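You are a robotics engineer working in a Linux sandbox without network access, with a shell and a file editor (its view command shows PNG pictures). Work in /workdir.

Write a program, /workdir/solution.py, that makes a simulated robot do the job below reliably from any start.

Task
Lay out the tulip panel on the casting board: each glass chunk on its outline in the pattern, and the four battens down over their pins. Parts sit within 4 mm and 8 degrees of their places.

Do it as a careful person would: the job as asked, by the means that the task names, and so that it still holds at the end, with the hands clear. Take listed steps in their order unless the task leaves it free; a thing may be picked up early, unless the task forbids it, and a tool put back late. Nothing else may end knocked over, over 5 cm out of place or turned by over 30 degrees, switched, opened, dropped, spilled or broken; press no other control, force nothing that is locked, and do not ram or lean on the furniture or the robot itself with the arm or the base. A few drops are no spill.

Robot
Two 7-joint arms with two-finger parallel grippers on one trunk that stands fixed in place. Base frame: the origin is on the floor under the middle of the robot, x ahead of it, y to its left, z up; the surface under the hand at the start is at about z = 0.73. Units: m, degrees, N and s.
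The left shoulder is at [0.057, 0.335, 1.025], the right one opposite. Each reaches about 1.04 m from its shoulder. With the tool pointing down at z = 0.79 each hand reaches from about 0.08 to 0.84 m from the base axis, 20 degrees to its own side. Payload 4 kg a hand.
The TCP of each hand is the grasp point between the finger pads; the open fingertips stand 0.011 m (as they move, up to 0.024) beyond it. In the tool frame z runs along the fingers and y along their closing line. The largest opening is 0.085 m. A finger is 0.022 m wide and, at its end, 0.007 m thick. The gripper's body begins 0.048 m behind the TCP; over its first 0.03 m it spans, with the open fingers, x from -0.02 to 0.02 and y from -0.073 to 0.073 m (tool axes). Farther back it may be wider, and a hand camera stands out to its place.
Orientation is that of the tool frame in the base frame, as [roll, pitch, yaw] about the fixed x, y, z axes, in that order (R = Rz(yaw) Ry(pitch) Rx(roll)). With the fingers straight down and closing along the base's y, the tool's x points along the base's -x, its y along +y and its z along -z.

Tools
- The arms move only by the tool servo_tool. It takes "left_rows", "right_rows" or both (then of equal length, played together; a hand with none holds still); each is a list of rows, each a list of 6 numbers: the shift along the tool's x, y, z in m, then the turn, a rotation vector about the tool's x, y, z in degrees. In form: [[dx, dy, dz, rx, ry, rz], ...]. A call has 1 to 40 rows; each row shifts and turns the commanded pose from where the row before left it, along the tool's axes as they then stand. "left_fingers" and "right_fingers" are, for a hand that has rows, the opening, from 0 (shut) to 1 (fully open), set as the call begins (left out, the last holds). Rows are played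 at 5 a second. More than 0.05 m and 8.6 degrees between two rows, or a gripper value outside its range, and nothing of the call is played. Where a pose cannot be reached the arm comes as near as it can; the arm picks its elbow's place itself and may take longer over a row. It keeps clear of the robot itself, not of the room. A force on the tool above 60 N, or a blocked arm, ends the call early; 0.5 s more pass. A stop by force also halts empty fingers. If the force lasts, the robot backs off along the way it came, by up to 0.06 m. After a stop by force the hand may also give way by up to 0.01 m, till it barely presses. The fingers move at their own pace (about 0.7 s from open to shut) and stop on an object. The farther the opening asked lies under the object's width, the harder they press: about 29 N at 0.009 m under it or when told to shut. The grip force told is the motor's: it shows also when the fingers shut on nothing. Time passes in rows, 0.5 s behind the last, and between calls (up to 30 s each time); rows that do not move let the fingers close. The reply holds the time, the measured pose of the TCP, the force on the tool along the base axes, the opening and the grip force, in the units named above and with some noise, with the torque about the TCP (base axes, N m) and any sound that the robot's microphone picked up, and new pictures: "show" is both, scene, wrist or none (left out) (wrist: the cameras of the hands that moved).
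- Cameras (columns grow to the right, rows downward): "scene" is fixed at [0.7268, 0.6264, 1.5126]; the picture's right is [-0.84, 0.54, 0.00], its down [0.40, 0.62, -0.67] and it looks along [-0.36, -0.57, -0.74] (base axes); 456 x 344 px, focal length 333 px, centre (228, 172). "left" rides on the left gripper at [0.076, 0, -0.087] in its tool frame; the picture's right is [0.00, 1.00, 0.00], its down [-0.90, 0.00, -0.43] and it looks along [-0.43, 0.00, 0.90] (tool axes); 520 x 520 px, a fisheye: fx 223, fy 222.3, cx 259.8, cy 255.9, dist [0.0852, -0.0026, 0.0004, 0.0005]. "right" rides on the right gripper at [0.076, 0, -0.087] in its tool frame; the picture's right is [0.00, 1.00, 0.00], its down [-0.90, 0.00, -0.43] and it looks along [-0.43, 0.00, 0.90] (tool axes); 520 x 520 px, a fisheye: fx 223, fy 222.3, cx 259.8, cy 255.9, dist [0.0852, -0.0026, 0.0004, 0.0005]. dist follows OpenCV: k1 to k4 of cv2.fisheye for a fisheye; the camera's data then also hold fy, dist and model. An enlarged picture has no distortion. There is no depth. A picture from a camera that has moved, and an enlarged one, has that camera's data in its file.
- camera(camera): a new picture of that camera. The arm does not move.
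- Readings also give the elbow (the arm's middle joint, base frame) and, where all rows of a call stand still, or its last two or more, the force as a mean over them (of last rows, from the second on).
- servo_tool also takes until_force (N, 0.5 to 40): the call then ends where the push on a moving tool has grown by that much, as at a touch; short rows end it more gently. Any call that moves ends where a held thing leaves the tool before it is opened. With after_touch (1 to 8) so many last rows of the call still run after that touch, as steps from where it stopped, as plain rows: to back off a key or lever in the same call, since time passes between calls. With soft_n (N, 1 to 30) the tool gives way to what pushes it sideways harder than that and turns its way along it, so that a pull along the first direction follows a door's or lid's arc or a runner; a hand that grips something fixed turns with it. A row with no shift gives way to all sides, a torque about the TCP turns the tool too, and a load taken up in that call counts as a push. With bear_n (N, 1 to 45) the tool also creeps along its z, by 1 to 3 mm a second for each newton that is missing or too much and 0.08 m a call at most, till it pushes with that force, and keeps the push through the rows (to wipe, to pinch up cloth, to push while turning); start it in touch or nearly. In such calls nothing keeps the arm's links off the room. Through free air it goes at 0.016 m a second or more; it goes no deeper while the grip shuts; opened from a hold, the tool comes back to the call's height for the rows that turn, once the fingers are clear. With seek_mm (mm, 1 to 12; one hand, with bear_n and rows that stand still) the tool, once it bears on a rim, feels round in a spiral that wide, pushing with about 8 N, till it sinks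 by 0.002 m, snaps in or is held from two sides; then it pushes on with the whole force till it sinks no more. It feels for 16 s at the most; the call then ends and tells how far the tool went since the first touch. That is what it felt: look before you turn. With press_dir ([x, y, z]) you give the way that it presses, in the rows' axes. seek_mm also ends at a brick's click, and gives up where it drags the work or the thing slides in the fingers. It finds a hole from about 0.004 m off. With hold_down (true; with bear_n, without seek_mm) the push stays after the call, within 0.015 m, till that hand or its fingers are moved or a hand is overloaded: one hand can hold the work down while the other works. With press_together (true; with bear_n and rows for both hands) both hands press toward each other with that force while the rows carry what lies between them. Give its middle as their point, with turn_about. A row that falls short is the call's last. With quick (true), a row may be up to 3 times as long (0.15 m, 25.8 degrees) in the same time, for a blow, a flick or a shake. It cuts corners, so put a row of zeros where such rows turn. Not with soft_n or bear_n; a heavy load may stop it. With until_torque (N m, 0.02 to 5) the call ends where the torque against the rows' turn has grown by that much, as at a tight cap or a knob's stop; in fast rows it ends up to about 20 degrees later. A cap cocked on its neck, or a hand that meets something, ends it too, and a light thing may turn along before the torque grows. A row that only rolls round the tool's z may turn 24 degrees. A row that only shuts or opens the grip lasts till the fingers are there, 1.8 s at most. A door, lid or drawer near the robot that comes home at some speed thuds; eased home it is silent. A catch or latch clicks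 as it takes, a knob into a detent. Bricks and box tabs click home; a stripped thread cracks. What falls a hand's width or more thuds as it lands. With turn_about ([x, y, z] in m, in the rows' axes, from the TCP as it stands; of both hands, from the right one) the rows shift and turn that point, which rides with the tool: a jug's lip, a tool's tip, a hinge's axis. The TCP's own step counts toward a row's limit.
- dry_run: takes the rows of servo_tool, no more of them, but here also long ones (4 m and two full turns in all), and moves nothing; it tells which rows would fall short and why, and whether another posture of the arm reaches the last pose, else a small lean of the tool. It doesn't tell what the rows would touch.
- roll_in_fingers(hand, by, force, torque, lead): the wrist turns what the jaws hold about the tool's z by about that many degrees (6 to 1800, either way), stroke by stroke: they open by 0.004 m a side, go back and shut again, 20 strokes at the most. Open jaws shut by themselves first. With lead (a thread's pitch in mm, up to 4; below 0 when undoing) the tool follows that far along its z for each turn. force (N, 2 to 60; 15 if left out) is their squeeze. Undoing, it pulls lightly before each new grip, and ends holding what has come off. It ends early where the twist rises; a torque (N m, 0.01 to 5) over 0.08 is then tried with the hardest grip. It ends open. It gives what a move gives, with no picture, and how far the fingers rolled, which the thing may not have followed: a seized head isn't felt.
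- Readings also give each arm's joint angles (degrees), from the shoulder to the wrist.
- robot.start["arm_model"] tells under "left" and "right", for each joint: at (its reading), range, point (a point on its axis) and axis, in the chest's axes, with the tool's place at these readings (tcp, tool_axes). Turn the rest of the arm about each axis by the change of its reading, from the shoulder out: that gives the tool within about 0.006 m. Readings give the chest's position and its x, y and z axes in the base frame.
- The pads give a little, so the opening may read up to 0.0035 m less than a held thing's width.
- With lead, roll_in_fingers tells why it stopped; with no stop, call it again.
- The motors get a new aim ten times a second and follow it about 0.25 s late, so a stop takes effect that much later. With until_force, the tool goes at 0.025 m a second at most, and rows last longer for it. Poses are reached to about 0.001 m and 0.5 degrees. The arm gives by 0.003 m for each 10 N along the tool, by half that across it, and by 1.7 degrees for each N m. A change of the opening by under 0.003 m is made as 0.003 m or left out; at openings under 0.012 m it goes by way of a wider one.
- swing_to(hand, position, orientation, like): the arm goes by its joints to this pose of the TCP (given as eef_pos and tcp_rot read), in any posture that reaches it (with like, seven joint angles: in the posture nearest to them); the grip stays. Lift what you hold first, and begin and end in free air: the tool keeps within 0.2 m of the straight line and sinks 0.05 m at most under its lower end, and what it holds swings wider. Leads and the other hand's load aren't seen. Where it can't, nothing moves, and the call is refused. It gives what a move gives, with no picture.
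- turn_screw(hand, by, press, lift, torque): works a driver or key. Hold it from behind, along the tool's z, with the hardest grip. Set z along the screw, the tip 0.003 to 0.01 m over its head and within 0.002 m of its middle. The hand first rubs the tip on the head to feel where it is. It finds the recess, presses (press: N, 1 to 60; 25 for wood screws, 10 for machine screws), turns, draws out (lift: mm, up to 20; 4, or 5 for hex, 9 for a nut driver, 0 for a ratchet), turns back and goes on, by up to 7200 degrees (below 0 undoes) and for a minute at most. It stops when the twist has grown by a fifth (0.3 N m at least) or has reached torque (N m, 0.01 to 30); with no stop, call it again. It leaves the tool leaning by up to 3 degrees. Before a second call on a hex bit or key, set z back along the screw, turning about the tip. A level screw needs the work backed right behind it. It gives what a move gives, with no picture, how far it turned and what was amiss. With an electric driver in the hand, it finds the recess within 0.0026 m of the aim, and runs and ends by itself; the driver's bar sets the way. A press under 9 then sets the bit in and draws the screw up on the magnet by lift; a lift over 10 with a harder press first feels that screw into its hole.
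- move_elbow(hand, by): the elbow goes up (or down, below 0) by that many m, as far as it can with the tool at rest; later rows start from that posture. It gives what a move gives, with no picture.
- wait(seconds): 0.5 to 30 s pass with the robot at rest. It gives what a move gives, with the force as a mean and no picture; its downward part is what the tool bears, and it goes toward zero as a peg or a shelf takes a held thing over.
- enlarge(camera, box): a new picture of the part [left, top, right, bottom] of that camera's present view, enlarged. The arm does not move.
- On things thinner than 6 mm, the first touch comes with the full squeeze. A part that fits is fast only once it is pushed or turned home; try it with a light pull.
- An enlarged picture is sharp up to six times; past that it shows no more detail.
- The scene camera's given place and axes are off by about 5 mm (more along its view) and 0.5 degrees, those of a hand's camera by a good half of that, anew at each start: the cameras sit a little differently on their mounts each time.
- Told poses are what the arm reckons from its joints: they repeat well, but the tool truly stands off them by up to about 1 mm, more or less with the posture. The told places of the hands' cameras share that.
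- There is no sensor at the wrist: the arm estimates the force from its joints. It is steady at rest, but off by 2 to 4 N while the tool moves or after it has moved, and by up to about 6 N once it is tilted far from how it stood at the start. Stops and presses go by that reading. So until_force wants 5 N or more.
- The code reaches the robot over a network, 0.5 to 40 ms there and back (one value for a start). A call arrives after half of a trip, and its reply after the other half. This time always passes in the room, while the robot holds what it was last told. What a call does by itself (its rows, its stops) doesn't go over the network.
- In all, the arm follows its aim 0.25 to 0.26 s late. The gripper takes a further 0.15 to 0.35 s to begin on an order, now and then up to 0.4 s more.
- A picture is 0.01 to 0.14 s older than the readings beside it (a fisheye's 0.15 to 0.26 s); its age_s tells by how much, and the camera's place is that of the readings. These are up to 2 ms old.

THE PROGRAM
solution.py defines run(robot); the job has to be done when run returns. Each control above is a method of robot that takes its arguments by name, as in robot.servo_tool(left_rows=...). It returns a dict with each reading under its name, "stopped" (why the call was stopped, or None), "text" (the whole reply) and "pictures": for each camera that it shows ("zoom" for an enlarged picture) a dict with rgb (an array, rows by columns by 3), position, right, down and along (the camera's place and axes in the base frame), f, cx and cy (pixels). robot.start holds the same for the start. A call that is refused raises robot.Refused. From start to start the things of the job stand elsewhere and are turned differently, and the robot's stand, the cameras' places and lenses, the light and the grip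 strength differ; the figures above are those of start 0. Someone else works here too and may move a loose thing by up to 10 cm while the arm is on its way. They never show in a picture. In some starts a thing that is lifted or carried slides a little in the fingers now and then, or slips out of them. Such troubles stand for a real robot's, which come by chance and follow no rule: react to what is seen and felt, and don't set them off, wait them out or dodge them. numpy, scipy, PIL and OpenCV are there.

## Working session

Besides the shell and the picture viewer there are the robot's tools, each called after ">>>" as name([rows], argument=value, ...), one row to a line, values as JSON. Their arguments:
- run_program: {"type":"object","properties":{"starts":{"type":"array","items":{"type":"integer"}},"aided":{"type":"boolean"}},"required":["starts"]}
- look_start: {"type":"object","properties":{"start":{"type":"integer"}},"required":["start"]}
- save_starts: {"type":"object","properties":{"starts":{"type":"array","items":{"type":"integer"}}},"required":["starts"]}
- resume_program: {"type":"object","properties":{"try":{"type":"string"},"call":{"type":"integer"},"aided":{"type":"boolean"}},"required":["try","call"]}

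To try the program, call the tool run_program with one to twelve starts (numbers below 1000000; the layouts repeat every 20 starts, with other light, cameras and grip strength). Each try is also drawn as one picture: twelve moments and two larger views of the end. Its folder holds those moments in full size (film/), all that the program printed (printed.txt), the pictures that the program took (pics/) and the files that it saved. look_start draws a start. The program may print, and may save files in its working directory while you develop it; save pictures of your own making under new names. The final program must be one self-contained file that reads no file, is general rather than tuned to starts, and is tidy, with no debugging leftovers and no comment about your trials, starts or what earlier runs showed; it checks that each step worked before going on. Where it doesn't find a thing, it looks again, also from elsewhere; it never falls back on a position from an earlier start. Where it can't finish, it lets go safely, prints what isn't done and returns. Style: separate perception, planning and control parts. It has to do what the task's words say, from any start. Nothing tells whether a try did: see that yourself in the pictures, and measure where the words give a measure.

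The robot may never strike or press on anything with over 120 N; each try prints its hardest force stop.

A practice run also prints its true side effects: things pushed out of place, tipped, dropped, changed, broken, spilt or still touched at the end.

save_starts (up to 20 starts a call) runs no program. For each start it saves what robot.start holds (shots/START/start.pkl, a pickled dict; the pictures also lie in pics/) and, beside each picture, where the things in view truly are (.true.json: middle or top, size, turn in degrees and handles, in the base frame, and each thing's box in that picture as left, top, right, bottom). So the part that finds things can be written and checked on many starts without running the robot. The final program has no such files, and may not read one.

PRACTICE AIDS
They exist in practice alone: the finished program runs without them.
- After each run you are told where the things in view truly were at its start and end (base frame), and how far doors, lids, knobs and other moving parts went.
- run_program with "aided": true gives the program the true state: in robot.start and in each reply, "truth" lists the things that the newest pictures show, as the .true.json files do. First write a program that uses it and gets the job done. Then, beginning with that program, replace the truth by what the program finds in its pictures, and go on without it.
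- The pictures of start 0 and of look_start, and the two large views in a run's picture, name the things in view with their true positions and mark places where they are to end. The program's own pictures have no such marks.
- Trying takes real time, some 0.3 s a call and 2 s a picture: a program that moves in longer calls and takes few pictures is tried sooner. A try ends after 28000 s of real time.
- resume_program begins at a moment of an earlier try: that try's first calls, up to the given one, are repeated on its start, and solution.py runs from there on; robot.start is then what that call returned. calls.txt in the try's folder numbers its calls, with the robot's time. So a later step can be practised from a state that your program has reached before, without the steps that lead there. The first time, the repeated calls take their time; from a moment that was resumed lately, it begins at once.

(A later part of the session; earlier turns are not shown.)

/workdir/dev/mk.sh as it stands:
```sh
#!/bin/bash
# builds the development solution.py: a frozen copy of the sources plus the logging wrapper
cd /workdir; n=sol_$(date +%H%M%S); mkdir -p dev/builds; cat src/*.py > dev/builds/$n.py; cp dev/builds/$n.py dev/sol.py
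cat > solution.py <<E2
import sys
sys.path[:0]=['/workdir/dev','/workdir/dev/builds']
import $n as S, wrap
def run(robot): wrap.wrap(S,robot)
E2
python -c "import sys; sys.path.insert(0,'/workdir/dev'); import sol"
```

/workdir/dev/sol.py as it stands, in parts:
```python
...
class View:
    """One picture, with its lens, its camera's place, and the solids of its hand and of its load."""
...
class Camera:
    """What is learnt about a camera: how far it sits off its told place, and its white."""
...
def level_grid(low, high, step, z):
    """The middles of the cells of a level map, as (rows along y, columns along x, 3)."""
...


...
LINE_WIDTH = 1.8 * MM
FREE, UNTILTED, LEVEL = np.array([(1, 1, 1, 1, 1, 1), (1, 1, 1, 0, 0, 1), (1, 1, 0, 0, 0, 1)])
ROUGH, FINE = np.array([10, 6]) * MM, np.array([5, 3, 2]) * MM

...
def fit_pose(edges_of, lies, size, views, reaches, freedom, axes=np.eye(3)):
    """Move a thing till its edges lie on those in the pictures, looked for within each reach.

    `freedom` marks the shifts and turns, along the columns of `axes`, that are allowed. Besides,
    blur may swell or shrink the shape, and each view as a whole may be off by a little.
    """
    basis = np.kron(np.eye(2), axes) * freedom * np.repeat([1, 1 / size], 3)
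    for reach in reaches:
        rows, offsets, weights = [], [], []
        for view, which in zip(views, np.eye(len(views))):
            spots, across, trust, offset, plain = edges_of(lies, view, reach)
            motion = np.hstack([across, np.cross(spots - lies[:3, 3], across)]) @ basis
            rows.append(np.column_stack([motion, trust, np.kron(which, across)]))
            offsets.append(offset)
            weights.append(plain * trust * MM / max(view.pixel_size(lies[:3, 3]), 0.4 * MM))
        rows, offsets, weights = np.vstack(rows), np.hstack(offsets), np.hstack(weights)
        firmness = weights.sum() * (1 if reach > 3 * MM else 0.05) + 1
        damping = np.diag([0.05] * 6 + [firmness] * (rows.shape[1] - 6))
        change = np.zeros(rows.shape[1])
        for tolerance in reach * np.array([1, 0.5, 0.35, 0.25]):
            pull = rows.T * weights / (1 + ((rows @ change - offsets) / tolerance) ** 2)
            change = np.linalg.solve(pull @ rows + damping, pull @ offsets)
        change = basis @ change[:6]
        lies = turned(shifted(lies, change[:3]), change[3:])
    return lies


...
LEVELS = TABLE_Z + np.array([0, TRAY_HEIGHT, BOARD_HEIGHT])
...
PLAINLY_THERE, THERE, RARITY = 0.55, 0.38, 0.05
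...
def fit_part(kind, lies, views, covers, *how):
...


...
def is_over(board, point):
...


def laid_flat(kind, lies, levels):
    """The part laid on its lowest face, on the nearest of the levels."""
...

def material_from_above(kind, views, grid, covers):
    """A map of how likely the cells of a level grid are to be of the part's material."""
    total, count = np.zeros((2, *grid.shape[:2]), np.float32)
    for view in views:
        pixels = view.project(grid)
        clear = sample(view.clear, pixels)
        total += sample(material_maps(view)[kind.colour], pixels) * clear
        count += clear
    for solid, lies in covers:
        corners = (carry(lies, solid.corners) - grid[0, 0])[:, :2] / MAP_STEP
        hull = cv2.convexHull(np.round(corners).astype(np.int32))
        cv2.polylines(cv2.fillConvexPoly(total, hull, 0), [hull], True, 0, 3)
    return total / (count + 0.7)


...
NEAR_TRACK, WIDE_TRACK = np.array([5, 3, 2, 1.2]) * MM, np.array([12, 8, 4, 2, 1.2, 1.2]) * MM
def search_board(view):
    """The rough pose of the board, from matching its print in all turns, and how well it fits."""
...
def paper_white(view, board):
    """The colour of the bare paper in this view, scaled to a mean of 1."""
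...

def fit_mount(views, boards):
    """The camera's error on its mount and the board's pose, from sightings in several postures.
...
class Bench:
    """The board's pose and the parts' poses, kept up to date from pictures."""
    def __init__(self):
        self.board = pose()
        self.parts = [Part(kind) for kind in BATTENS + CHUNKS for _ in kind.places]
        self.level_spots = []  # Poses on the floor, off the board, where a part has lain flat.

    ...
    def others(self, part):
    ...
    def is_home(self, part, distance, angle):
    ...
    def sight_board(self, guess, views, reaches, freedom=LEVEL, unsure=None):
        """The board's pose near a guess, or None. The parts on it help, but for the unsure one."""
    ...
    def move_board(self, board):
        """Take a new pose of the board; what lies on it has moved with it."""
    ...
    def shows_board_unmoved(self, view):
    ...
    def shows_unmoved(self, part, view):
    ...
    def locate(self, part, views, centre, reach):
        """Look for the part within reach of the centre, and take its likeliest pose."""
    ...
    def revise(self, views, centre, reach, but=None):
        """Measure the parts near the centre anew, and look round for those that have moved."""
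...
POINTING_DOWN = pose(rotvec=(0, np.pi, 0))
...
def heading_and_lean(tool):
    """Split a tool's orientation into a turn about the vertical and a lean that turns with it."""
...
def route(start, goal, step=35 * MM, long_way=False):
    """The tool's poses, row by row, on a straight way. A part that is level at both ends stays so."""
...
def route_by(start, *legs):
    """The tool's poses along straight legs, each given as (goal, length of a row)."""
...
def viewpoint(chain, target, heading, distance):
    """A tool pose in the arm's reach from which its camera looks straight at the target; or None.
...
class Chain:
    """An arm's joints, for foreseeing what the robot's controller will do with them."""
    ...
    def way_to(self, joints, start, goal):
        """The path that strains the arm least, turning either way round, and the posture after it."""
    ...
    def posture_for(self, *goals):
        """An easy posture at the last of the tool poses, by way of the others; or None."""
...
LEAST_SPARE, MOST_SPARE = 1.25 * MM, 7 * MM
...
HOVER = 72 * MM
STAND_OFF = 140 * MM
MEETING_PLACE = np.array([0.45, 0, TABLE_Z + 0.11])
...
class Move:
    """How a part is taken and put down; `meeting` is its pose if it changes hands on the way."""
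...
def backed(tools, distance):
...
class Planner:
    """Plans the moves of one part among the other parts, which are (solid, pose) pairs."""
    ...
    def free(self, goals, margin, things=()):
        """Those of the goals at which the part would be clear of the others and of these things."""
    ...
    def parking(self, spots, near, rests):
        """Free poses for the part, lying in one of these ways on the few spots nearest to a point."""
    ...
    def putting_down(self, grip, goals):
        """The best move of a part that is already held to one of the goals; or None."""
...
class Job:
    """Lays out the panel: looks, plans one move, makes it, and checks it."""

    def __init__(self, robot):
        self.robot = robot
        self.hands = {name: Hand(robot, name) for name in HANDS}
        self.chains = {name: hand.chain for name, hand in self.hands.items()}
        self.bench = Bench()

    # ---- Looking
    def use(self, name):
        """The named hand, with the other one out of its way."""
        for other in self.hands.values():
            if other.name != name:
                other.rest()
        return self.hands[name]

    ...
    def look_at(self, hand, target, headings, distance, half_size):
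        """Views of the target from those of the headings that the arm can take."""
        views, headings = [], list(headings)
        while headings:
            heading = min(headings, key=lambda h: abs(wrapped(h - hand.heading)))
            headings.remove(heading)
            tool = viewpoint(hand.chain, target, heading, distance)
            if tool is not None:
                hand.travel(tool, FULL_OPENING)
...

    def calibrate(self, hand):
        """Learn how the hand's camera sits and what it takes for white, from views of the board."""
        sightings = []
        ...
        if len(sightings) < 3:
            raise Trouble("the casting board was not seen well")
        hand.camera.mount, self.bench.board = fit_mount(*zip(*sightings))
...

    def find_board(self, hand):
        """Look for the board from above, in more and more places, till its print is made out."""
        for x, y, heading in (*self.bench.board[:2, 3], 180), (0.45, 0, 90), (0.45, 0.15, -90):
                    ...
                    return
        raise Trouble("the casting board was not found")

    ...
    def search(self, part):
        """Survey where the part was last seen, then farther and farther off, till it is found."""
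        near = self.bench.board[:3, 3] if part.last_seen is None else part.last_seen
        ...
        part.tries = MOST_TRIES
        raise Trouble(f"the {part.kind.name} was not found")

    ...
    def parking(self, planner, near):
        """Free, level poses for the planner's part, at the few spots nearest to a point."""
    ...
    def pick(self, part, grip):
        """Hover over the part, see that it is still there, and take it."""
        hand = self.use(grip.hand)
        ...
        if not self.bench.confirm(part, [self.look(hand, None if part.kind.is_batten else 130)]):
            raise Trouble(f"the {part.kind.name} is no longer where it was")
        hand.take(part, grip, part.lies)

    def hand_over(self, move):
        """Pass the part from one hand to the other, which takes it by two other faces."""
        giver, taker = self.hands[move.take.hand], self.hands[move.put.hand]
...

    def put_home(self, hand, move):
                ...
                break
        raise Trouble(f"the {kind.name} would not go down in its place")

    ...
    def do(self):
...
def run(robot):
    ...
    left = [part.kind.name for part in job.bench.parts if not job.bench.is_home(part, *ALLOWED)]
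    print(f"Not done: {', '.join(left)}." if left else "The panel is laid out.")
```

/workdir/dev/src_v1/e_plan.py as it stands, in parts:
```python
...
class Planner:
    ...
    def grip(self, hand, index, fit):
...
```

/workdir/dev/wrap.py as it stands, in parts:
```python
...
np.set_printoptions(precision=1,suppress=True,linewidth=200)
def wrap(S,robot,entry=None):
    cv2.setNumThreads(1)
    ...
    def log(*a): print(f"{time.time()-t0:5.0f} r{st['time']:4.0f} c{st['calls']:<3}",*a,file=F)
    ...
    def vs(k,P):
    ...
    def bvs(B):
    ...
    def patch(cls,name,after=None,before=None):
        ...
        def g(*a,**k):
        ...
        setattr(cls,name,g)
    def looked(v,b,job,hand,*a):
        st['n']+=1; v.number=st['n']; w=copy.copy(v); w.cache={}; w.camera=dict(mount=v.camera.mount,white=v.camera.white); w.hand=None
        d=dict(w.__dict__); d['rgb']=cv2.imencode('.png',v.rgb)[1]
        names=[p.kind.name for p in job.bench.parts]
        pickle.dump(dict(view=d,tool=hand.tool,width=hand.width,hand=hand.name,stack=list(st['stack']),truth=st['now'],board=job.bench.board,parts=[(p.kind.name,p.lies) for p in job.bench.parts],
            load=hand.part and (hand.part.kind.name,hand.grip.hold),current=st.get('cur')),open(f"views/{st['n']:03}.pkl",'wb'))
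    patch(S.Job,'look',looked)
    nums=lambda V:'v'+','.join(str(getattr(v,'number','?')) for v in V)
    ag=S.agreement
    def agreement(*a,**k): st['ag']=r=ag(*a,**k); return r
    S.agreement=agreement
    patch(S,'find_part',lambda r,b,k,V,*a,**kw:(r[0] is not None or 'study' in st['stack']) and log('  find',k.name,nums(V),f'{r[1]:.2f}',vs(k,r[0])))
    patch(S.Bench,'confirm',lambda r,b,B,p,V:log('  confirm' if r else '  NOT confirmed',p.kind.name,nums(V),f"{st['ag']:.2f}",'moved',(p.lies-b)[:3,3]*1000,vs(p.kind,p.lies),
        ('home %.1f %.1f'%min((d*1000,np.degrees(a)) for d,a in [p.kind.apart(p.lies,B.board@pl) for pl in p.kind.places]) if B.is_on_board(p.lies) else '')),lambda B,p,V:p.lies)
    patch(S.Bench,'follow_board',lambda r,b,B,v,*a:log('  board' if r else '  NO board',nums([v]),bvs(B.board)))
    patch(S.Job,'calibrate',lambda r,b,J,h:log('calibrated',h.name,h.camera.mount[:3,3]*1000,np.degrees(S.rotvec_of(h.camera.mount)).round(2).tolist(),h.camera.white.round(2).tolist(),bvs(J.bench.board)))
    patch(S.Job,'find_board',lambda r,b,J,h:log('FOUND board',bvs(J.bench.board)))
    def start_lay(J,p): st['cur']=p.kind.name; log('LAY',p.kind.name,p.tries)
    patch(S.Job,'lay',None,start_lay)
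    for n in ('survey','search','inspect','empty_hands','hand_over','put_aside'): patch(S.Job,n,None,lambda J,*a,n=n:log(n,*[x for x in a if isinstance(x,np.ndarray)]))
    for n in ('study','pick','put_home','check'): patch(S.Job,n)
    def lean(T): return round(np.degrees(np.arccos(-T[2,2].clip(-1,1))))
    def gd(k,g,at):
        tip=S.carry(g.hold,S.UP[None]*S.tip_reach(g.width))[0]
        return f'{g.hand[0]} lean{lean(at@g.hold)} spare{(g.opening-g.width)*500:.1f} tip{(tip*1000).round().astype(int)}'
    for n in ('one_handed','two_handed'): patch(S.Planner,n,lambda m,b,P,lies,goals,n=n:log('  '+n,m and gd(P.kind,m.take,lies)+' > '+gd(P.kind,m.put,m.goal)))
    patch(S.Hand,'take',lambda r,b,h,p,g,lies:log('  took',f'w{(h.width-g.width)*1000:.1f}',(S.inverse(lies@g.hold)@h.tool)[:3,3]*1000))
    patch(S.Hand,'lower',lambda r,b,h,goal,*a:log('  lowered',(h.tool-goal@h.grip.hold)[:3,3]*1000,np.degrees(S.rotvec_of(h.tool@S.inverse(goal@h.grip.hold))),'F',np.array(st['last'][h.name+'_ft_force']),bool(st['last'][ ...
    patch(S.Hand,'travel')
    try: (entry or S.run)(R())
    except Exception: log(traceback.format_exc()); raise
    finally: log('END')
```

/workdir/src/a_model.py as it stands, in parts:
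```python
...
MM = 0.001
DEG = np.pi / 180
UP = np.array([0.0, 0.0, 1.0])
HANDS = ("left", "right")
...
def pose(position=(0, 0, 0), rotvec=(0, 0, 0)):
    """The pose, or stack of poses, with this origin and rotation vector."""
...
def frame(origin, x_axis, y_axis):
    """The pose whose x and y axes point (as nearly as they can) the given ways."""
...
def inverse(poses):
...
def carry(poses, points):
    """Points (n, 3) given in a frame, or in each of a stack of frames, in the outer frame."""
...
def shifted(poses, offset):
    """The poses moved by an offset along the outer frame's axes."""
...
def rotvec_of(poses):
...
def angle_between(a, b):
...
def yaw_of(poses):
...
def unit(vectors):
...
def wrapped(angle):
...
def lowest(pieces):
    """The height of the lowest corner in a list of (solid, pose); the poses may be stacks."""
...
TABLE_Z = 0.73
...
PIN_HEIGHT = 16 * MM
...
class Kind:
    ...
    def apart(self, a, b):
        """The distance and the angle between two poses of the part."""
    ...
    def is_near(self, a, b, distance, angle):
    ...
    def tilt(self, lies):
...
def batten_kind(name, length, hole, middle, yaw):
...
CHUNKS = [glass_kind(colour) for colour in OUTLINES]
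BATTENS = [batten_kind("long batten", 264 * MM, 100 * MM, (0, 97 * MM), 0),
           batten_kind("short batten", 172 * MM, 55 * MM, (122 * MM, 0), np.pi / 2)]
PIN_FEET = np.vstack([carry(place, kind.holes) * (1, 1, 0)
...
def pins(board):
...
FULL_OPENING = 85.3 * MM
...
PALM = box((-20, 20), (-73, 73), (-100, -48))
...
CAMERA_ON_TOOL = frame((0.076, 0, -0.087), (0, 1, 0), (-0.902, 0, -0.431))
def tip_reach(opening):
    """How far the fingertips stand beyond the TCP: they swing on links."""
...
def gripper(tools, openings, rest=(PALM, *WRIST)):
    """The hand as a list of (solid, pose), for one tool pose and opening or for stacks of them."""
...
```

```bash
cd /workdir; cat > src/f_control.py <<'E'


# ======================================================================================
# Control
# ======================================================================================

SAFE_Z = TABLE_Z + 60 * MM
SWING_Z = TABLE_Z + 0.22
TOUCH_FORCE, SEATING_FORCE = 8, 14


class Trouble(Exception):
    """A step did not go as planned. The job answers by looking again and planning anew."""


class Hand:
    """One arm with its gripper and its camera."""

    def __init__(self, robot, name):
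        self.robot, self.name = robot, name
        start = robot.start
        chest = frame(start["chest position"], *start["chest axes"][:2])
        self.chain = Chain(start["arm_model"][name], chest)
        self.camera = Camera()
        self.side = 1 if name == "left" else -1
        self.part = self.grip = None  # What the hand holds, and how.
        self._read(start)

    def _read(self, reply):
        turn = Rotation.from_euler("xyz", reply[f"{self.name}_tcp_rot"], degrees=True)
        self.tool = pose(reply[f"{self.name}_eef_pos"], turn.as_rotvec())
        self.joints = np.radians(reply[f"{self.name}_joint angles"])
        self.width = reply[f"{self.name}_grip_width"]
        if self.part is not None and self.width < self.grip.width - 5 * MM:
            part, self.part = self.part, None
            part.lies = laid_flat(part.kind, self.held_pose, LEVELS[1:2])
            raise Trouble(f"the {part.kind.name} slipped out of the fingers")

    def _call(self, control, **arguments):
        try:
            reply = control(**arguments)
        except self.robot.Refused as refusal:
            raise Trouble(f"a move of the {self.name} arm was refused: {refusal}") from None
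        self._read(reply)
        return reply["stopped"]

    @property
    def heading(self):
        return heading_and_lean(self.tool)[0]

    @property
    def held_pose(self):
        return self.tool @ inverse(self.grip.hold)

    def load(self, tools):
        """What the hand holds, as a list of (solid, pose), with the tool at these poses."""
        return [] if self.part is None else [(self.part.kind.solid, tools @ inverse(self.grip.hold))]

    def lifted(self, tools):
        """The tool poses, raised till the hand and its load clear all that lies on the table."""
        pieces = gripper(tools, self.width) + gripper(tools, 0.0, ()) + self.load(tools)
        return shifted(tools, np.maximum(0, SAFE_Z - lowest(pieces))[..., None] * UP)

    def is_at(self, goal, within=3 * MM):
        return (np.linalg.norm(goal[:3, 3] - self.tool[:3, 3]) < within
                and angle_between(goal, self.tool) < 2 * DEG)

    # ---- Through free air

    def play(self, path, opening=None, **options):
        """Send the tool along the poses; gives the reason if the robot stopped early."""
        steps = inverse(np.array([self.tool, *path[:-1]])) @ path
        rows = np.hstack([steps[:, :3, 3], rotvec_of(steps) / DEG]).round(6).tolist()
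        if opening is not None:
            options[f"{self.name}_fingers"] = float(np.clip(opening / FULL_OPENING, 0, 1))
        for first in range(0, len(rows), 40):
            options[f"{self.name}_rows"] = rows[first:first + 40]
            if stopped := self._call(self.robot.servo_tool, **options):
                return stopped
        return None

    def open_to(self, opening):
        self.play([self.tool], opening)

    def rise(self):
        top = self.lifted(self.tool)
        if not self.is_at(top):
            self.play(route(self.tool, top, 15 * MM))

    def back_off(self, distance):
        self.play(route(self.tool, backed(self.tool, distance), 15 * MM))

    def travel(self, goal, opening=None):
        """Rise clear of the work and go to the goal, or to the lowest safe place above it."""
        self.rise()
        goal = self.lifted(goal)
        path, _ = self.chain.way_to(self.joints, self.tool, goal)
        if path is not None:
            stopped = self.play([*self.lifted(path), goal], opening)
            if self.is_at(goal):
                return
            if stopped and "force" in stopped:
                raise Trouble(f"the {self.name} hand was stopped: {stopped}")
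        self._swing_towards(goal)
        stopped = self.play([*self.lifted(route(self.tool, goal)), goal], opening)
        if not self.is_at(goal):
            raise Trouble(f"the {self.name} hand did not get there: {stopped}")

    def _swing_towards(self, goal):
        """Rise, and take an easy posture above the goal, or as near to that as there is one."""
        height = SWING_Z + (0 if self.part is None else self.part.kind.radius / 2)
        start, above = (shifted(tool, UP * max(0, height - tool[2, 3])) for tool in (self.tool, goal))
        for share in 0, 0.3, 0.6, 1:
            end = shifted(above, share * (self.chain.easy_tool - above)[:3, 3] * (1, 1, 0))
            posture = self.chain.posture_for(goal, end)
            if posture is not None:
                self.play(route(self.tool, start))
                turn = Rotation.from_matrix(end[:3, :3]).as_euler("xyz", degrees=True)
                self._call(self.robot.swing_to, hand=self.name, position=end[:3, 3].tolist(),
                           orientation=turn.tolist(), like=np.degrees(posture).tolist())
                return
        raise Trouble(f"the {self.name} hand can't get there")

    def rest(self):
        """Withdraw to the arm's own side, clear of the work and of the other arm."""
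        place = np.array([0.38, 0.52 * self.side, TABLE_Z + 0.3])
        if np.linalg.norm(self.tool[:3, 3] - place) > 30 * MM:
            heading = self.heading if abs(self.heading) > 60 * DEG else np.pi
            self.travel(pose(place, UP * heading) @ POINTING_DOWN)

    # ---- By feel

    def take(self, part, grip, lies):
        """From straight behind it, feel the way to the grip on the part, and shut the fingers."""
        tool = lies @ grip.hold
        distance = np.linalg.norm(tool[:3, 3] - self.tool[:3, 3])
        path = route_by(self.tool, (backed(tool, 0.7 * distance), 10 * MM), (tool, 4 * MM), (tool, MM))
        self.play(path, until_force=TOUCH_FORCE)
        if self.is_at(tool, 2 * MM):
            self.open_to(0)
            if -4 * MM < self.width - grip.width < 2 * MM:
                missed = (inverse(tool) @ self.tool)[:3, 3] * (1, 0, 1)
                self.part, self.grip = part, replace(grip, hold=grip.hold @ pose(missed))
                part.is_there = False
                return
            self.open_to(grip.opening)
        self.back_off(distance)
        raise Trouble(f"the {self.name} hand did not get hold of the {part.kind.name}")

    def height_above(self, goal):
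        return self.held_pose[2, 3] - goal[2, 3]

    def lower(self, goal, aside=np.zeros(3), force=TOUCH_FORCE):
        """Feel down till the load bears. Till just above the pins it keeps `aside` of its goal."""
        tool = goal @ self.grip.hold
        above, below = (shifted(tool, UP * height) for height in (PIN_HEIGHT + 4 * MM, -4 * MM))
        path = route_by(self.tool, (self.lifted(shifted(tool, aside)), 10 * MM),
                        (shifted(above, aside), 5 * MM), (above, 2 * MM), (above, MM), (below, 1.6 * MM))
        self.play(path, until_force=force)

    def seek(self):
        """Feel round, while bearing down, till the load sinks over its pins."""
        self.play([self.tool], bear_n=SEATING_FORCE, seek_mm=5, press_dir=(-self.tool[2, :3]).tolist())

    def let_go(self, opening):
        part, self.part = self.part, None
        self.open_to(opening)
        return part

    # ---- The camera

    def look(self, half_size=None):
        """A new picture: the middle of the camera's view enlarged, or all of it."""
        if half_size is None:
            picture = self.robot.camera(camera=self.name)["pictures"][self.name]
        else:
            part = [260 - half_size, 256 - half_size, 260 + half_size, 256 + half_size]
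            picture = self.robot.enlarge(camera=self.name, box=part)["pictures"]["zoom"]
        # Moves go by the tool's told pose, so the camera's place is reckoned from that as well.
        picture = {**picture, "position": (self.tool @ CAMERA_ON_TOOL)[:3, 3]}
        return View(picture, self.camera, gripper(self.tool, self.width, [PALM]), self.load(self.tool))
E
cat > src/g_job.py <<'E'


# ======================================================================================
# The job
# ======================================================================================

GOOD, FAIR, ALLOWED = (2.5 * MM, 4.5 * DEG), (3.3 * MM, 6.5 * DEG), (4 * MM, 8 * DEG)
MOST_TRIES = 8
SURVEY_REACH = 0.24
LONG_SIDES, ENDS = np.array([(90, -90), (0, 180)]) * DEG


@contextmanager
def reported():
    """Tell of a trouble and carry on."""
    try:
        yield
    except Trouble as trouble:
        print(f"Trouble: {trouble}.")


class Job:
    """Lays out the panel: looks, plans one move, makes it, and checks it."""

    def __init__(self, robot):
        self.robot = robot
        self.hands = {name: Hand(robot, name) for name in HANDS}
        self.chains = {name: hand.chain for name, hand in self.hands.items()}
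        self.bench = Bench()
        self.bearer = None  # The hand whose camera took the last bearing on the board.

    def use(self, name):
        """The named hand, with the other one out of its way."""
        for other in self.hands.values():
            if other.name != name:
                other.rest()
        return self.hands[name]

    def hand_for(self, point):
        """The hand on the point's side; near the middle, the one that is already at work there."""
        return self.use(min(self.hands.values(), key=lambda hand: (
            -hand.side * point[1] + 0.3 * min(np.linalg.norm(hand.tool[:3, 3] - point), 0.6))).name)

    # ---- Looking

    def look(self, hand, half_size=None):
        view = hand.look(half_size)
        view.board = self.bench.board
        return view

    def look_at(self, hand, target, headings, distance, half_size):
        """Views of the target from those of the headings that the arm can take."""
        views, headings = [], list(headings)
        while headings:
            heading = min(headings, key=lambda h: abs(wrapped(h - hand.heading)))
            headings.remove(heading)
            tool = viewpoint(hand.chain, target, heading, distance)
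            if tool is not None:
                with reported():
                    hand.travel(tool, FULL_OPENING if hand.part is None else None)
                    views.append(self.look(hand, half_size))
        return views

    def calibrate(self, hand):
        """Learn how the hand's camera sits and what it takes for white, from views of the board."""
        bench = self.bench
        for _ in range(3):
            sightings = []
            for heading in np.array([45, 135, -135, -45]) * DEG * hand.side:
                aside = 40 * MM * np.array([np.cos(2 * heading + 1), np.sin(3 * heading), 0])
                for view in self.look_at(hand, bench.board[:3, 3] + aside, [heading], 0.24, 165):
                    board = bench.sight_board(bench.board, [view], WIDE_TRACK, FREE)
                    sightings += [] if board is None else [(view, board)]
            if len(sightings) >= 3 and (fit := fit_mount(*zip(*sightings))):
                hand.camera.mount, bench.board = fit
                hand.camera.white = np.median([paper_white(view, bench.board) for view, _ in sightings], 0)
                return
            self.find_board(hand)
        raise Trouble("the casting board was not seen well")

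    def find_board(self, hand):
        """Look for the board from above, in more and more places, till its print is made out."""
        bench = self.bench
        for x, y, heading in (*bench.board[:2, 3], 180), (0.45, -0.1, 90), (0.45, 0.1, -90):
            for view in self.look_at(hand, np.array([x, y, TABLE_Z]), [heading * DEG], 0.34, 190):
                for guess in search_board(view)[0], bench.board:
                    if (board := bench.sight_board(guess, [view], WIDE_TRACK)) is not None:
                        bench.move_board(board)
                        return
        raise Trouble("the casting board was not found")

    def take_bearing(self, hand, views, unsure=None):
        """Bring the board's pose up to date from these views; whether they showed it."""
        board = self.bench.sight_board(self.bench.board, views, NEAR_TRACK, unsure=unsure)
        if board is not None and len(views) > 1:
            self.bench.move_board(board)
            self.bearer = hand
            for view in views:
                view.board = board
        return board is not None

    def look_over_board(self, hand):
        """Views of the whole board from both its long sides, with a new bearing taken from them."""
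        for _ in range(2):
            board = self.bench.board
            views = self.look_at(hand, board[:3, 3], yaw_of(board) + LONG_SIDES, 0.26, 140)
            if self.take_bearing(hand, views):
                return views
            self.find_board(hand)
        raise Trouble("the casting board was not seen well")

    def inspect(self):
        """Measure the board anew, and all that lies on it."""
        views = self.look_over_board(self.hand_for(self.bench.board[:3, 3]))
        self.bench.revise(views, self.bench.board[:3, 3], 0.16)

    def survey(self, centre):
        """Look over a stretch of the table from three sides, also for the parts that are missing."""
        centre = np.r_[centre[:2], LEVELS[1]]
        hand = self.hand_for(centre)
        views = self.look_at(hand, centre, np.array([60, 180, -60]) * DEG, 0.31, 140)
        if is_over(self.bench.board, centre) and not self.take_bearing(hand, views):
            self.inspect()
        if len(views) > 1:
            self.bench.revise(views, centre, 0.7 * SURVEY_REACH)
            for part in self.bench.parts:
                if not part.is_there:
                    self.bench.locate(part, views, centre, SURVEY_REACH)

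    def search(self, part):
        """Survey where the part was last seen, then farther and farther off, till it is found."""
        near = self.bench.board[:3, 3] if part.lies is None else part.centre
        spots = level_grid((0.32, -0.48), (0.7, 0.5), 0.24, LEVELS[1]).reshape(-1, 3)
        for centre in [near, *sorted(spots, key=lambda spot: np.linalg.norm(spot - near))]:
            self.survey(centre)
            if part.is_there:
                return
        part.tries = MOST_TRIES
        raise Trouble(f"the {part.kind.name} was not found")

    def measure(self, part):
        """Look closely at where the part should be, and at its neighbours; whether it is there.

        Views from both long sides do for a part that lies flat; else the ends are viewed, too.
        """
        kind, centre = part.kind, part.centre
        is_on_board = is_over(self.bench.board, centre)
        lengthwise = part.lies[:3, :3] @ kind.lengthwise
        distance = (0.19 if is_on_board else 0.16) + 0.55 * kind.radius
        half_size = 140 if is_on_board or kind.is_batten else 115
        hand, views = self.hand_for(centre), []
        for sides in LONG_SIDES, ENDS:
            headings = np.arctan2(lengthwise[1], lengthwise[0]) + sides
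            views += self.look_at(hand, centre, headings, distance, half_size)
            if len(views) > 1:
                if is_on_board and not self.take_bearing(hand, views, unsure=part):
                    self.look_over_board(hand)
                self.bench.locate(part, views, centre, 0.06 + kind.radius)
                if part.is_there and np.linalg.norm(part.centre - centre) > 30 * MM:
                    return False
                if part.is_there and kind.tilt(part.lies) < DEG:
                    break
        if len(views) > 1:
            self.bench.revise(views, centre, 0.09, but=part)
        return len(views) > 1 and part.is_there

    def study(self, part):
        """Measure the part closely, wherever it may have got to."""
        for _ in range(4):
            if part.lies is not None and self.measure(part):
                return
            if not part.is_there:
                self.search(part)
        raise Trouble(f"the {part.kind.name} could not be measured")

    # ---- Moving parts

    def planner(self, part):
        return Planner(part.kind, self.bench.others(part), self.bench.board, self.chains)

    def pick(self, part, grip):
        """Hover over the part, see that it is still there, and take it."""
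        lies = part.lies
        hand = self.use(grip.hand)
        hand.travel(backed(lies @ grip.hold, HOVER), grip.opening)
        if not self.bench.shows_unmoved(part, self.look(hand, None if part.kind.is_batten else 130)):
            self.study(part)
            if not part.kind.is_near(part.lies, lies, 2 * MM, 3 * DEG):
                raise Trouble(f"the {part.kind.name} is no longer where it was")
            self.use(grip.hand).travel(backed(lies @ grip.hold, HOVER), grip.opening)
        hand.take(part, grip, lies)

    def hand_over(self, move):
        """Pass the part from one hand to the other, which takes it by two other faces."""
        giver, taker = self.hands[move.take.hand], self.hands[move.put.hand]
        giver.travel(move.meeting @ giver.grip.hold)
        opening = move.put.width + 2 * MOST_SPARE
        taker.travel(backed(giver.held_pose @ move.put.hold, STAND_OFF), opening)
        taker.take(giver.part, replace(move.put, opening=opening), giver.held_pose)
        giver.let_go(move.take.width + 2 * MOST_SPARE)
        giver.back_off(STAND_OFF)
        giver.rest()

    def set_down(self, hand, opening):
        """Let go; the part is then taken to lie where the hand had it."""
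        hand.part.lies, hand.part.is_there = hand.held_pose, True
        hand.let_go(opening)

    def hover_over_board(self, hand, place):
        """Bring the load over a place on the board, and see that neither of them has shifted."""
        hand.travel(self.bench.board @ place @ hand.grip.hold)
        view, kind = self.look(hand), hand.part.kind
        if kind.is_batten:
            hand.grip = replace(hand.grip, hold=pose(-slide_in_hand(kind, view)) @ hand.grip.hold)
        if not self.bench.shows_board_unmoved(view):
            self.look_over_board(hand)
            if hand.part is None:
                raise Trouble(f"the {kind.name} was lost on the way")
            hand.travel(self.bench.board @ place @ hand.grip.hold)

    def put_home(self, hand, place, opening):
        """Lower the load onto its place on the board; a batten has to go right down over its pins."""
        kind = hand.part.kind
        self.hover_over_board(hand, place)
        goal = self.bench.board @ place
        if kind.is_batten:
            outward = unit((goal - self.bench.board)[:3, 3] * (1, 1, 0))
            hand.lower(goal, 2.5 * MM * outward, SEATING_FORCE)
            if hand.height_above(goal) > 2.5 * MM:
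                hand.seek()
        else:
            hand.lower(goal)
        if hand.height_above(goal) > 6 * MM:
            raise Trouble(f"the {kind.name} would not go down in its place")
        self.set_down(hand, opening)

    def put_aside(self, hand, move):
        hand.travel(move.goal @ hand.grip.hold)
        hand.lower(move.goal)
        self.set_down(hand, move.put.opening)

    def empty_hands(self):
        """Put down whatever a hand still holds: at a free spot, or else where it came from."""
        for name, hand in self.hands.items():
            if hand.part is not None:
                self.use(name).rise()
                planner = self.planner(hand.part)
                goals = planner.parking(self.bench.level_spots, hand.tool[:3, 3], hand.part.kind.rests[:1])
                self.put_aside(hand, planner.putting_down(hand.grip, goals)
                               or Move(hand.grip, hand.grip, hand.part.lies))

    def plan(self, part):
        """A move of the part to its place, or else to where that is easier; and whether it gets there."""
        planner, kind = self.planner(part), part.kind
        homes = planner.free(self.bench.homes(kind), -2 * MM)
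        if move := planner.move(part.lies, homes):
            return move, True
        if len(homes) or is_over(self.bench.board, part.centre):
            on_sides = [rest for rest in kind.rests if abs(rest[2, 2]) < 0.5]
            for rests in kind.rests[:1], on_sides * (kind.tilt(part.lies) > 120 * DEG):
                if move := planner.move(part.lies, planner.parking(self.bench.level_spots, MEETING_PLACE, rests)):
                    return move, False
        part.passed_over += 1
        raise Trouble(f"no way was found to move the {kind.name}")

    def lay(self, part):
        """Make one move with the part, and check it if that was to bring it home."""
        self.study(part)
        if self.is_done(part):
            return
        move, goes_home = self.plan(part)
        place, hand = inverse(self.bench.board) @ move.goal, self.hands[move.put.hand]
        if part.kind.is_batten and goes_home and self.bearer is not hand:
            self.look_over_board(self.use(hand.name))
        self.pick(part, move.take)
        if move.meeting is not None:
            self.hand_over(move)
        if goes_home:
            self.put_home(hand, place, move.put.opening)
            self.study(part)
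        else:
            self.put_aside(hand, move)

    # ---- The whole

    def prepare(self):
        self.bench.board = search_board(View(self.robot.start["pictures"]["scene"], Camera()))[0]
        for name in HANDS[::-1]:
            self.calibrate(self.use(name))
            self.survey(self.bench.board[:3, 3] + (0, 0.3 * self.hands[name].side, 0))

    def is_done(self, part):
        return self.bench.is_home(part, *(GOOD if part.tries < 3 else FAIR))

    def next_part(self, kinds):
        """A missing part comes first, since it may lie in the way; then the kinds in their order."""
        due = [part for part in self.bench.parts if part.tries < MOST_TRIES
               and (not part.is_there or part.kind in kinds and not self.is_done(part))]
        return min(due, default=None, key=lambda part: (
            part.is_there and (1 + part.kind.is_batten), part.passed_over,
            kinds.index(part.kind) if part.is_there else 0))

    def attend_to(self, part):
        """Lay the part, or find it if it is missing. After a trouble, look round where it happened."""
        part.tries += 1
        try:
            self.empty_hands()
            (self.lay if part.is_there else self.study)(part)
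        except Trouble as trouble:
            print(f"Trouble: {trouble}.")
            spot = min((hand.tool[:3, 3] for hand in self.hands.values()), key=lambda at: at[2])
            with reported():
                self.empty_hands()
                self.survey(spot)

    def lay_all(self, kinds):
        """Work till an inspection of the board finds nothing more to do."""
        while self.next_part(kinds) is not None:
            while (part := self.next_part(kinds)) is not None:
                self.attend_to(part)
            with reported():
                self.empty_hands()
                self.inspect()

    def withdraw(self):
        with reported():
            self.empty_hands()
        for hand in self.hands.values():
            with reported():
                hand.rest()


def run(robot):
    job = Job(robot)
    with reported():
        job.prepare()
        job.lay_all(CHUNKS)
        job.lay_all(CHUNKS + BATTENS)
    job.withdraw()
    left = [part.kind.name for part in job.bench.parts if not job.bench.is_home(part, *ALLOWED)]
    print(f"Not done: {', '.join(left)}." if left else "The panel is laid out.")
E
python - <<'E'
def sub(f,a,b):
    s=open(f).read(); assert s.count(a)==1,(f,a,s.count(a)); open(f,'w').write(s.replace(a,b))
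sub('/workdir/src/a_model.py','''BATTENS = [batten_kind("long batten", 264 * MM, 100 * MM, (0, 97 * MM), 0),
           batten_kind("short batten", 172 * MM, 55 * MM, (122 * MM, 0), np.pi / 2)]''','''BATTENS = [batten_kind("short batten", 172 * MM, 55 * MM, (122 * MM, 0), np.pi / 2),
           batten_kind("long batten", 264 * MM, 100 * MM, (0, 97 * MM), 0)]''')
sub('/workdir/src/c_track.py','for kind in BATTENS + CHUNKS for _','for kind in BATTENS[::-1] + CHUNKS for _')
sub('/workdir/src/c_track.py','''        self.parts = [Part''','''        # Long parts are looked for first, since a piece of one may pass for a shorter part.
        self.parts = [Part''')
sub('/workdir/src/c_parts.py','''def material_from_above(''','''def slide_in_hand(kind, view):
    """How far a held batten has slid along its length, in its own frame, if that shows plainly."""
    (_, lies), = view.load
    fitted = fit_part(kind, lies, [view], (), np.r_[FINE[0], FINE], LENGTHWISE, lies[:3, :3])
    return (inverse(lies) @ fitted)[:3, 3] * (agreement(kind, fitted, [view], ()) > THERE)


def material_from_above(''')
sub('/workdir/src/b_view.py','''FREE, UNTILTED, LEVEL = np.array([(1, 1, 1, 1, 1, 1), (1, 1, 1, 0, 0, 1), (1, 1, 0, 0, 0, 1)])
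''','''FREE, UNTILTED = np.array([(1, 1, 1, 1, 1, 1), (1, 1, 1, 0, 0, 1)])
LEVEL, LENGTHWISE = np.array([(1, 1, 0, 0, 0, 1), (1, 0, 0, 0, 0, 0)])
''')
E
python - <<'E'
s=open('/workdir/dev/wrap.py').read()
a=s.index("    def looked("); b=s.index("    try: (entry")
s=s[:a]+'''    def looked(v,b,job,hand,*a):
        st['n']+=1; v.number=st['n']; st['job']=job; w=copy.copy(v); w.cache={}; w.camera=dict(mount=v.camera.mount,white=v.camera.white); w.hand=w.load=None
        d=dict(w.__dict__); d['rgb']=cv2.imencode('.png',v.rgb)[1]
        pickle.dump(dict(view=d,tool=hand.tool,width=hand.width,hand=hand.name,stack=list(st['stack']),truth=st['now'],board=job.bench.board,parts=[(p.kind.name,p.lies if p.is_there else None) for p in job.bench.parts],
            load=hand.part and (hand.part.kind.name,hand.grip.hold),current=st.get('cur')),open(f"views/{st['n']:03}.pkl",'wb'))
    patch(S.Job,'look',looked)
    nums=lambda V:'v'+','.join(str(getattr(v,'number','?')) for v in V)
    ag=S.agreement
    def agreement(*a,**k): st['ag']=r=ag(*a,**k); return r
    S.agreement=agreement
    def home(B,p): return ' home %.1f %.1f'%min((d*1000,np.degrees(a)) for d,a in [p.kind.apart(p.lies,B.board@pl) for pl in p.kind.places]) if S.is_over(B.board,p.centre) else ''
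    def taken(r,b,B,p,score,lies):
        was,old=b; how=st['stack'][-1]; moved=old is not None and p.is_there and not p.kind.is_near(old,p.lies,0.0015,0.05)
        if how=='locate' and (p.is_there or was or 'measure' in st['stack'] or score>0.25) or how=='revise' and (moved or score<0.45):
            log('  find' if how=='locate' else '  revise',p.kind.name,st['nums'],f'{score:.2f}',vs(p.kind,lies)+(home(B,p) if p.is_there else ' MISSING'),('moved '+str((p.lies-old)[:3,3]*1000)) if moved else '')
    patch(S.Bench,'_take',taken,lambda B,p,*a:(p.is_there,p.lies))
    patch(S.Bench,'locate',None,lambda B,p,V,*a:st.update(nums=nums(V)))
    patch(S.Bench,'revise',None,lambda B,V,*a,**k:st.update(nums=nums(V)))
    patch(S.Bench,'shows_unmoved',lambda r,b,B,p,v:r or log('  NOT still there',nums([v]),f"{st['ag']:.2f}"))
    patch(S.Bench,'shows_board_unmoved',lambda r,b,B,v:r or log('  board NOT unmoved',nums([v])))
    patch(S.Job,'take_bearing',lambda r,b,J,h,V,*a,**k:log('  board' if r else '  NO board',h.name[0],nums(V),bvs(J.bench.board)))
    patch(S,'slide_in_hand',lambda r,b,k,v:log('  slide',nums([v]),r*1000,f"{st['ag']:.2f}"))
    ls=S.least_squares
    def least_squares(*a,**k): r=ls(*a,**k); st['res']=np.abs(r.fun).max(); return r
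    S.least_squares=least_squares
    patch(S.Job,'calibrate',lambda r,b,J,h:log('calibrated',h.name,f"res{st['res']:.1f}",h.camera.mount[:3,3]*1000,np.degrees(S.rotvec_of(h.camera.mount)).round(2).tolist(),bvs(J.bench.board)))
    patch(S.Job,'find_board',lambda r,b,J,h:log('FOUND board',bvs(J.bench.board)))
    def start_lay(J,p): st['cur']=p.kind.name; log('LAY' if p.is_there else 'SEEK',p.kind.name,p.tries+1)
    patch(S.Job,'attend_to',None,start_lay)
    for n in ('survey','search','inspect','hand_over','put_aside','look_over_board'): patch(S.Job,n,None,lambda J,*a,n=n:log(' ',n,*[x for x in a if isinstance(x,np.ndarray)]))
    for n in ('study','measure','pick','put_home','empty_hands','plan'): patch(S.Job,n)
    def lean(T): return round(np.degrees(np.arccos(-T[2,2].clip(-1,1))))
    def gd(k,g,at):
        tip=S.carry(g.hold,S.UP[None]*S.tip_reach(g.width))[0]
        return f'{g.hand[0]} lean{lean(at@g.hold)} spare{(g.opening-g.width)*500:.1f} tip{(tip*1000).round().astype(int)}'
    patch(S.Planner,'move',lambda m,b,P,lies,goals:log('  move',m and gd(P.kind,m.take,lies)+' > '+gd(P.kind,m.put,m.goal)))
    patch(S.Hand,'take',lambda r,b,h,p,g,lies:log('  took',f'w{(h.width-g.width)*1000:.1f}',(S.inverse(lies@g.hold)@h.tool)[:3,3]*1000,np.array(st['last'][h.name+'_ft_force'])))
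    patch(S.Hand,'lower',lambda r,b,h,goal,*a:log('  lowered',(h.tool-goal@h.grip.hold)[:3,3]*1000,np.degrees(S.rotvec_of(h.tool@S.inverse(goal@h.grip.hold))),'F',np.array(st['last'][h.name+'_ft_force']),bool(st['last']['stopped'])))
    patch(S.Hand,'seek',lambda r,b,h:log('  sought',(h.tool-b)[:3,3]*1000,st['last']['text'][:400].replace('\\n',' ')),lambda h:h.tool)
    patch(S.Hand,'travel')
    def final(r,b,J): log('FINAL',*[p.kind.name[:3]+(home(J.bench,p)[5:] if p.is_there else ' missing') for p in J.bench.parts])
    patch(S.Job,'withdraw',final)
    if HOOK: HOOK(S,patch,log,st)
'''+s[b:]
s=s.replace("def wrap(S,robot,entry=None):","def wrap(S,robot,entry=None,HOOK=None):")
open('/workdir/dev/wrap.py','w').write(s)
E
dev/mk.sh; python -m pyflakes dev/sol.py 2>&1 | head
```

```text
python3.13: No module named pyflakes
```

```bash
cd /workdir; sed -i 's/-hand.side \* point\[1\] + 0.3 \* min/-hand.side * point[1] + 0.8 * min/' src/g_job.py; dev/mk.sh; df -h . | tail -1; free -m | head -2
```

```text
/dev/vda        252G  2.6G   79G   4% /
               total        used        free      shared  buff/cache   available
Mem:            3984         380        3549          13         274        3604
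```

>>> run_program(starts=[23,64], aided=true)

```text
start 23: the program ran to its end; ended at 1007 s after 354 calls; force stops 0; side effects: none; picture: runs/016_start23/film.png
truly, at the start (base frame, m): casting board middle [0.408, 0.029, 0.747], turned -177.0 degrees; long batten middle [0.423, -0.171, 0.752], turned 171.0 degrees; long batten middle [0.407, -0.269, 0.752], turned 171.0 degrees; short batten middle [0.415, -0.22, 0.752], turned 171.0 degrees; short batten middle [0.399, -0.319, 0.752], turned 171.0 degrees; red glass chunk middle [0.278, 0.378, 0.751], turned 82.0 degrees; pink glass chunk middle [0.476, 0.511, 0.743], turned 173.0 degrees; orange glass chunk middle [0.287, 0.253, 0.751], turned 125.0 degrees; cream glass chunk middle [0.278, 0.313, 0.751], turned -97.0 degrees; green glass chunk middle [0.374, 0.438, 0.751], turned 17.0 degrees; teal glass chunk middle [0.488, 0.345, 0.751], turned -35.0 degrees; yellow glass chunk middle [0.398, 0.354, 0.751], turned 17.0 degrees; blue glass chunk middle [0.488, 0.249, 0.751], turned -99.0 degrees; brown glass chunk middle [0.402, 0.273, 0.751], turned -121.0 degrees; purple glass chunk middle [0.281, 0.474, 0.751], turned -55.0 degrees; batten board middle [0.411, -0.245, 0.735], turned -99.0 degrees
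truly, at the end (base frame, m): casting board middle [0.408, 0.029, 0.747], turned -177.0 degrees; long batten middle [0.413, -0.068, 0.76], turned -177.0 degrees; long batten middle [0.404, 0.125, 0.76], turned -177.0 degrees; short batten middle [0.286, 0.022, 0.76], turned 93.0 degrees; short batten middle [0.53, 0.034, 0.76], turned 93.0 degrees; red glass chunk middle [0.41, -0.017, 0.759], turned -178.0 degrees; pink glass chunk middle [0.454, -0.013, 0.759], turned -178.0 degrees; orange glass chunk middle [0.366, -0.019, 0.759], turned -178.0 degrees; cream glass chunk middle [0.406, 0.069, 0.759], turned -177.0 degrees; green glass chunk middle [0.467, 0.057, 0.759], turned -177.0 degrees; teal glass chunk middle [0.348, 0.043, 0.759], turned -177.0 degrees; yellow glass chunk middle [0.324, -0.036, 0.759], turned 3.0 degrees; blue glass chunk middle [0.498, -0.012, 0.759], turned -177.0 degrees; brown glass chunk middle [0.469, 0.099, 0.759], turned -177.0 degrees; purple glass chunk middle [0.34, 0.089, 0.759], turned -178.0 degrees; felt board middle [0.383, 0.345, 0.735], turned -90.0 degrees
Trouble: the red chunk is no longer where it was.
The panel is laid out.

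start 64: the program ran to its end; ended at 1229 s after 431 calls; force stops 0; side effects: none; picture: runs/016_start64/film.png
truly, at the start (base frame, m): casting board middle [0.451, -0.12, 0.747], turned -95.0 degrees; long batten middle [0.487, -0.318, 0.752], turned -179.0 degrees; long batten middle [0.503, -0.444, 0.752], turned -180.0 degrees; short batten middle [0.489, -0.368, 0.752], turned -179.0 degrees; short batten middle [0.442, -0.522, 0.74], turned 10.0 degrees; red glass chunk middle [0.378, 0.228, 0.751], turned 82.0 degrees; pink glass chunk middle [0.651, 0.285, 0.749], turned -141.0 degrees; orange glass chunk middle [0.377, 0.078, 0.751], turned 104.0 degrees; cream glass chunk middle [0.378, 0.163, 0.751], turned -97.0 degrees; green glass chunk middle [0.541, 0.322, 0.751], turned -48.0 degrees; teal glass chunk middle [0.566, 0.176, 0.751], turned 178.0 degrees; yellow glass chunk middle [0.483, 0.195, 0.751], turned -78.0 degrees; blue glass chunk middle [0.588, 0.099, 0.751], turned -99.0 degrees; brown glass chunk middle [0.471, 0.117, 0.751], turned 43.0 degrees; purple glass chunk middle [0.326, 0.315, 0.751], turned 47.0 degrees; felt board middle [0.483, 0.195, 0.735], turned -90.0 degrees
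truly, at the end (base frame, m): casting board middle [0.451, -0.12, 0.747], turned -95.0 degrees; long batten middle [0.548, -0.129, 0.76], turned -95.0 degrees; long batten middle [0.354, -0.111, 0.76], turned -95.0 degrees; short batten middle [0.441, -0.242, 0.76], turned 175.0 degrees; short batten middle [0.463, 0.002, 0.76], turned 175.0 degrees; red glass chunk middle [0.495, -0.125, 0.759], turned -96.0 degrees; pink glass chunk middle [0.501, -0.08, 0.759], turned -95.0 degrees; orange glass chunk middle [0.493, -0.167, 0.759], turned -95.0 degrees; cream glass chunk middle [0.411, -0.115, 0.759], turned -96.0 degrees; green glass chunk middle [0.433, -0.056, 0.759], turned -96.0 degrees; teal glass chunk middle [0.428, -0.177, 0.759], turned -95.0 degrees; yellow glass chunk middle [0.503, -0.212, 0.759], turned -95.0 degrees; blue glass chunk middle [0.506, -0.037, 0.759], turned -95.0 degrees; brown glass chunk middle [0.391, -0.049, 0.759], turned -95.0 degrees; purple glass chunk middle [0.383, -0.177, 0.759], turned -95.0 degrees; batten board middle [0.489, -0.393, 0.735], turned -89.0 degrees
Trouble: the purple chunk slipped out of the fingers.
Trouble: the short batten slipped out of the fingers.
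The panel is laid out.
```

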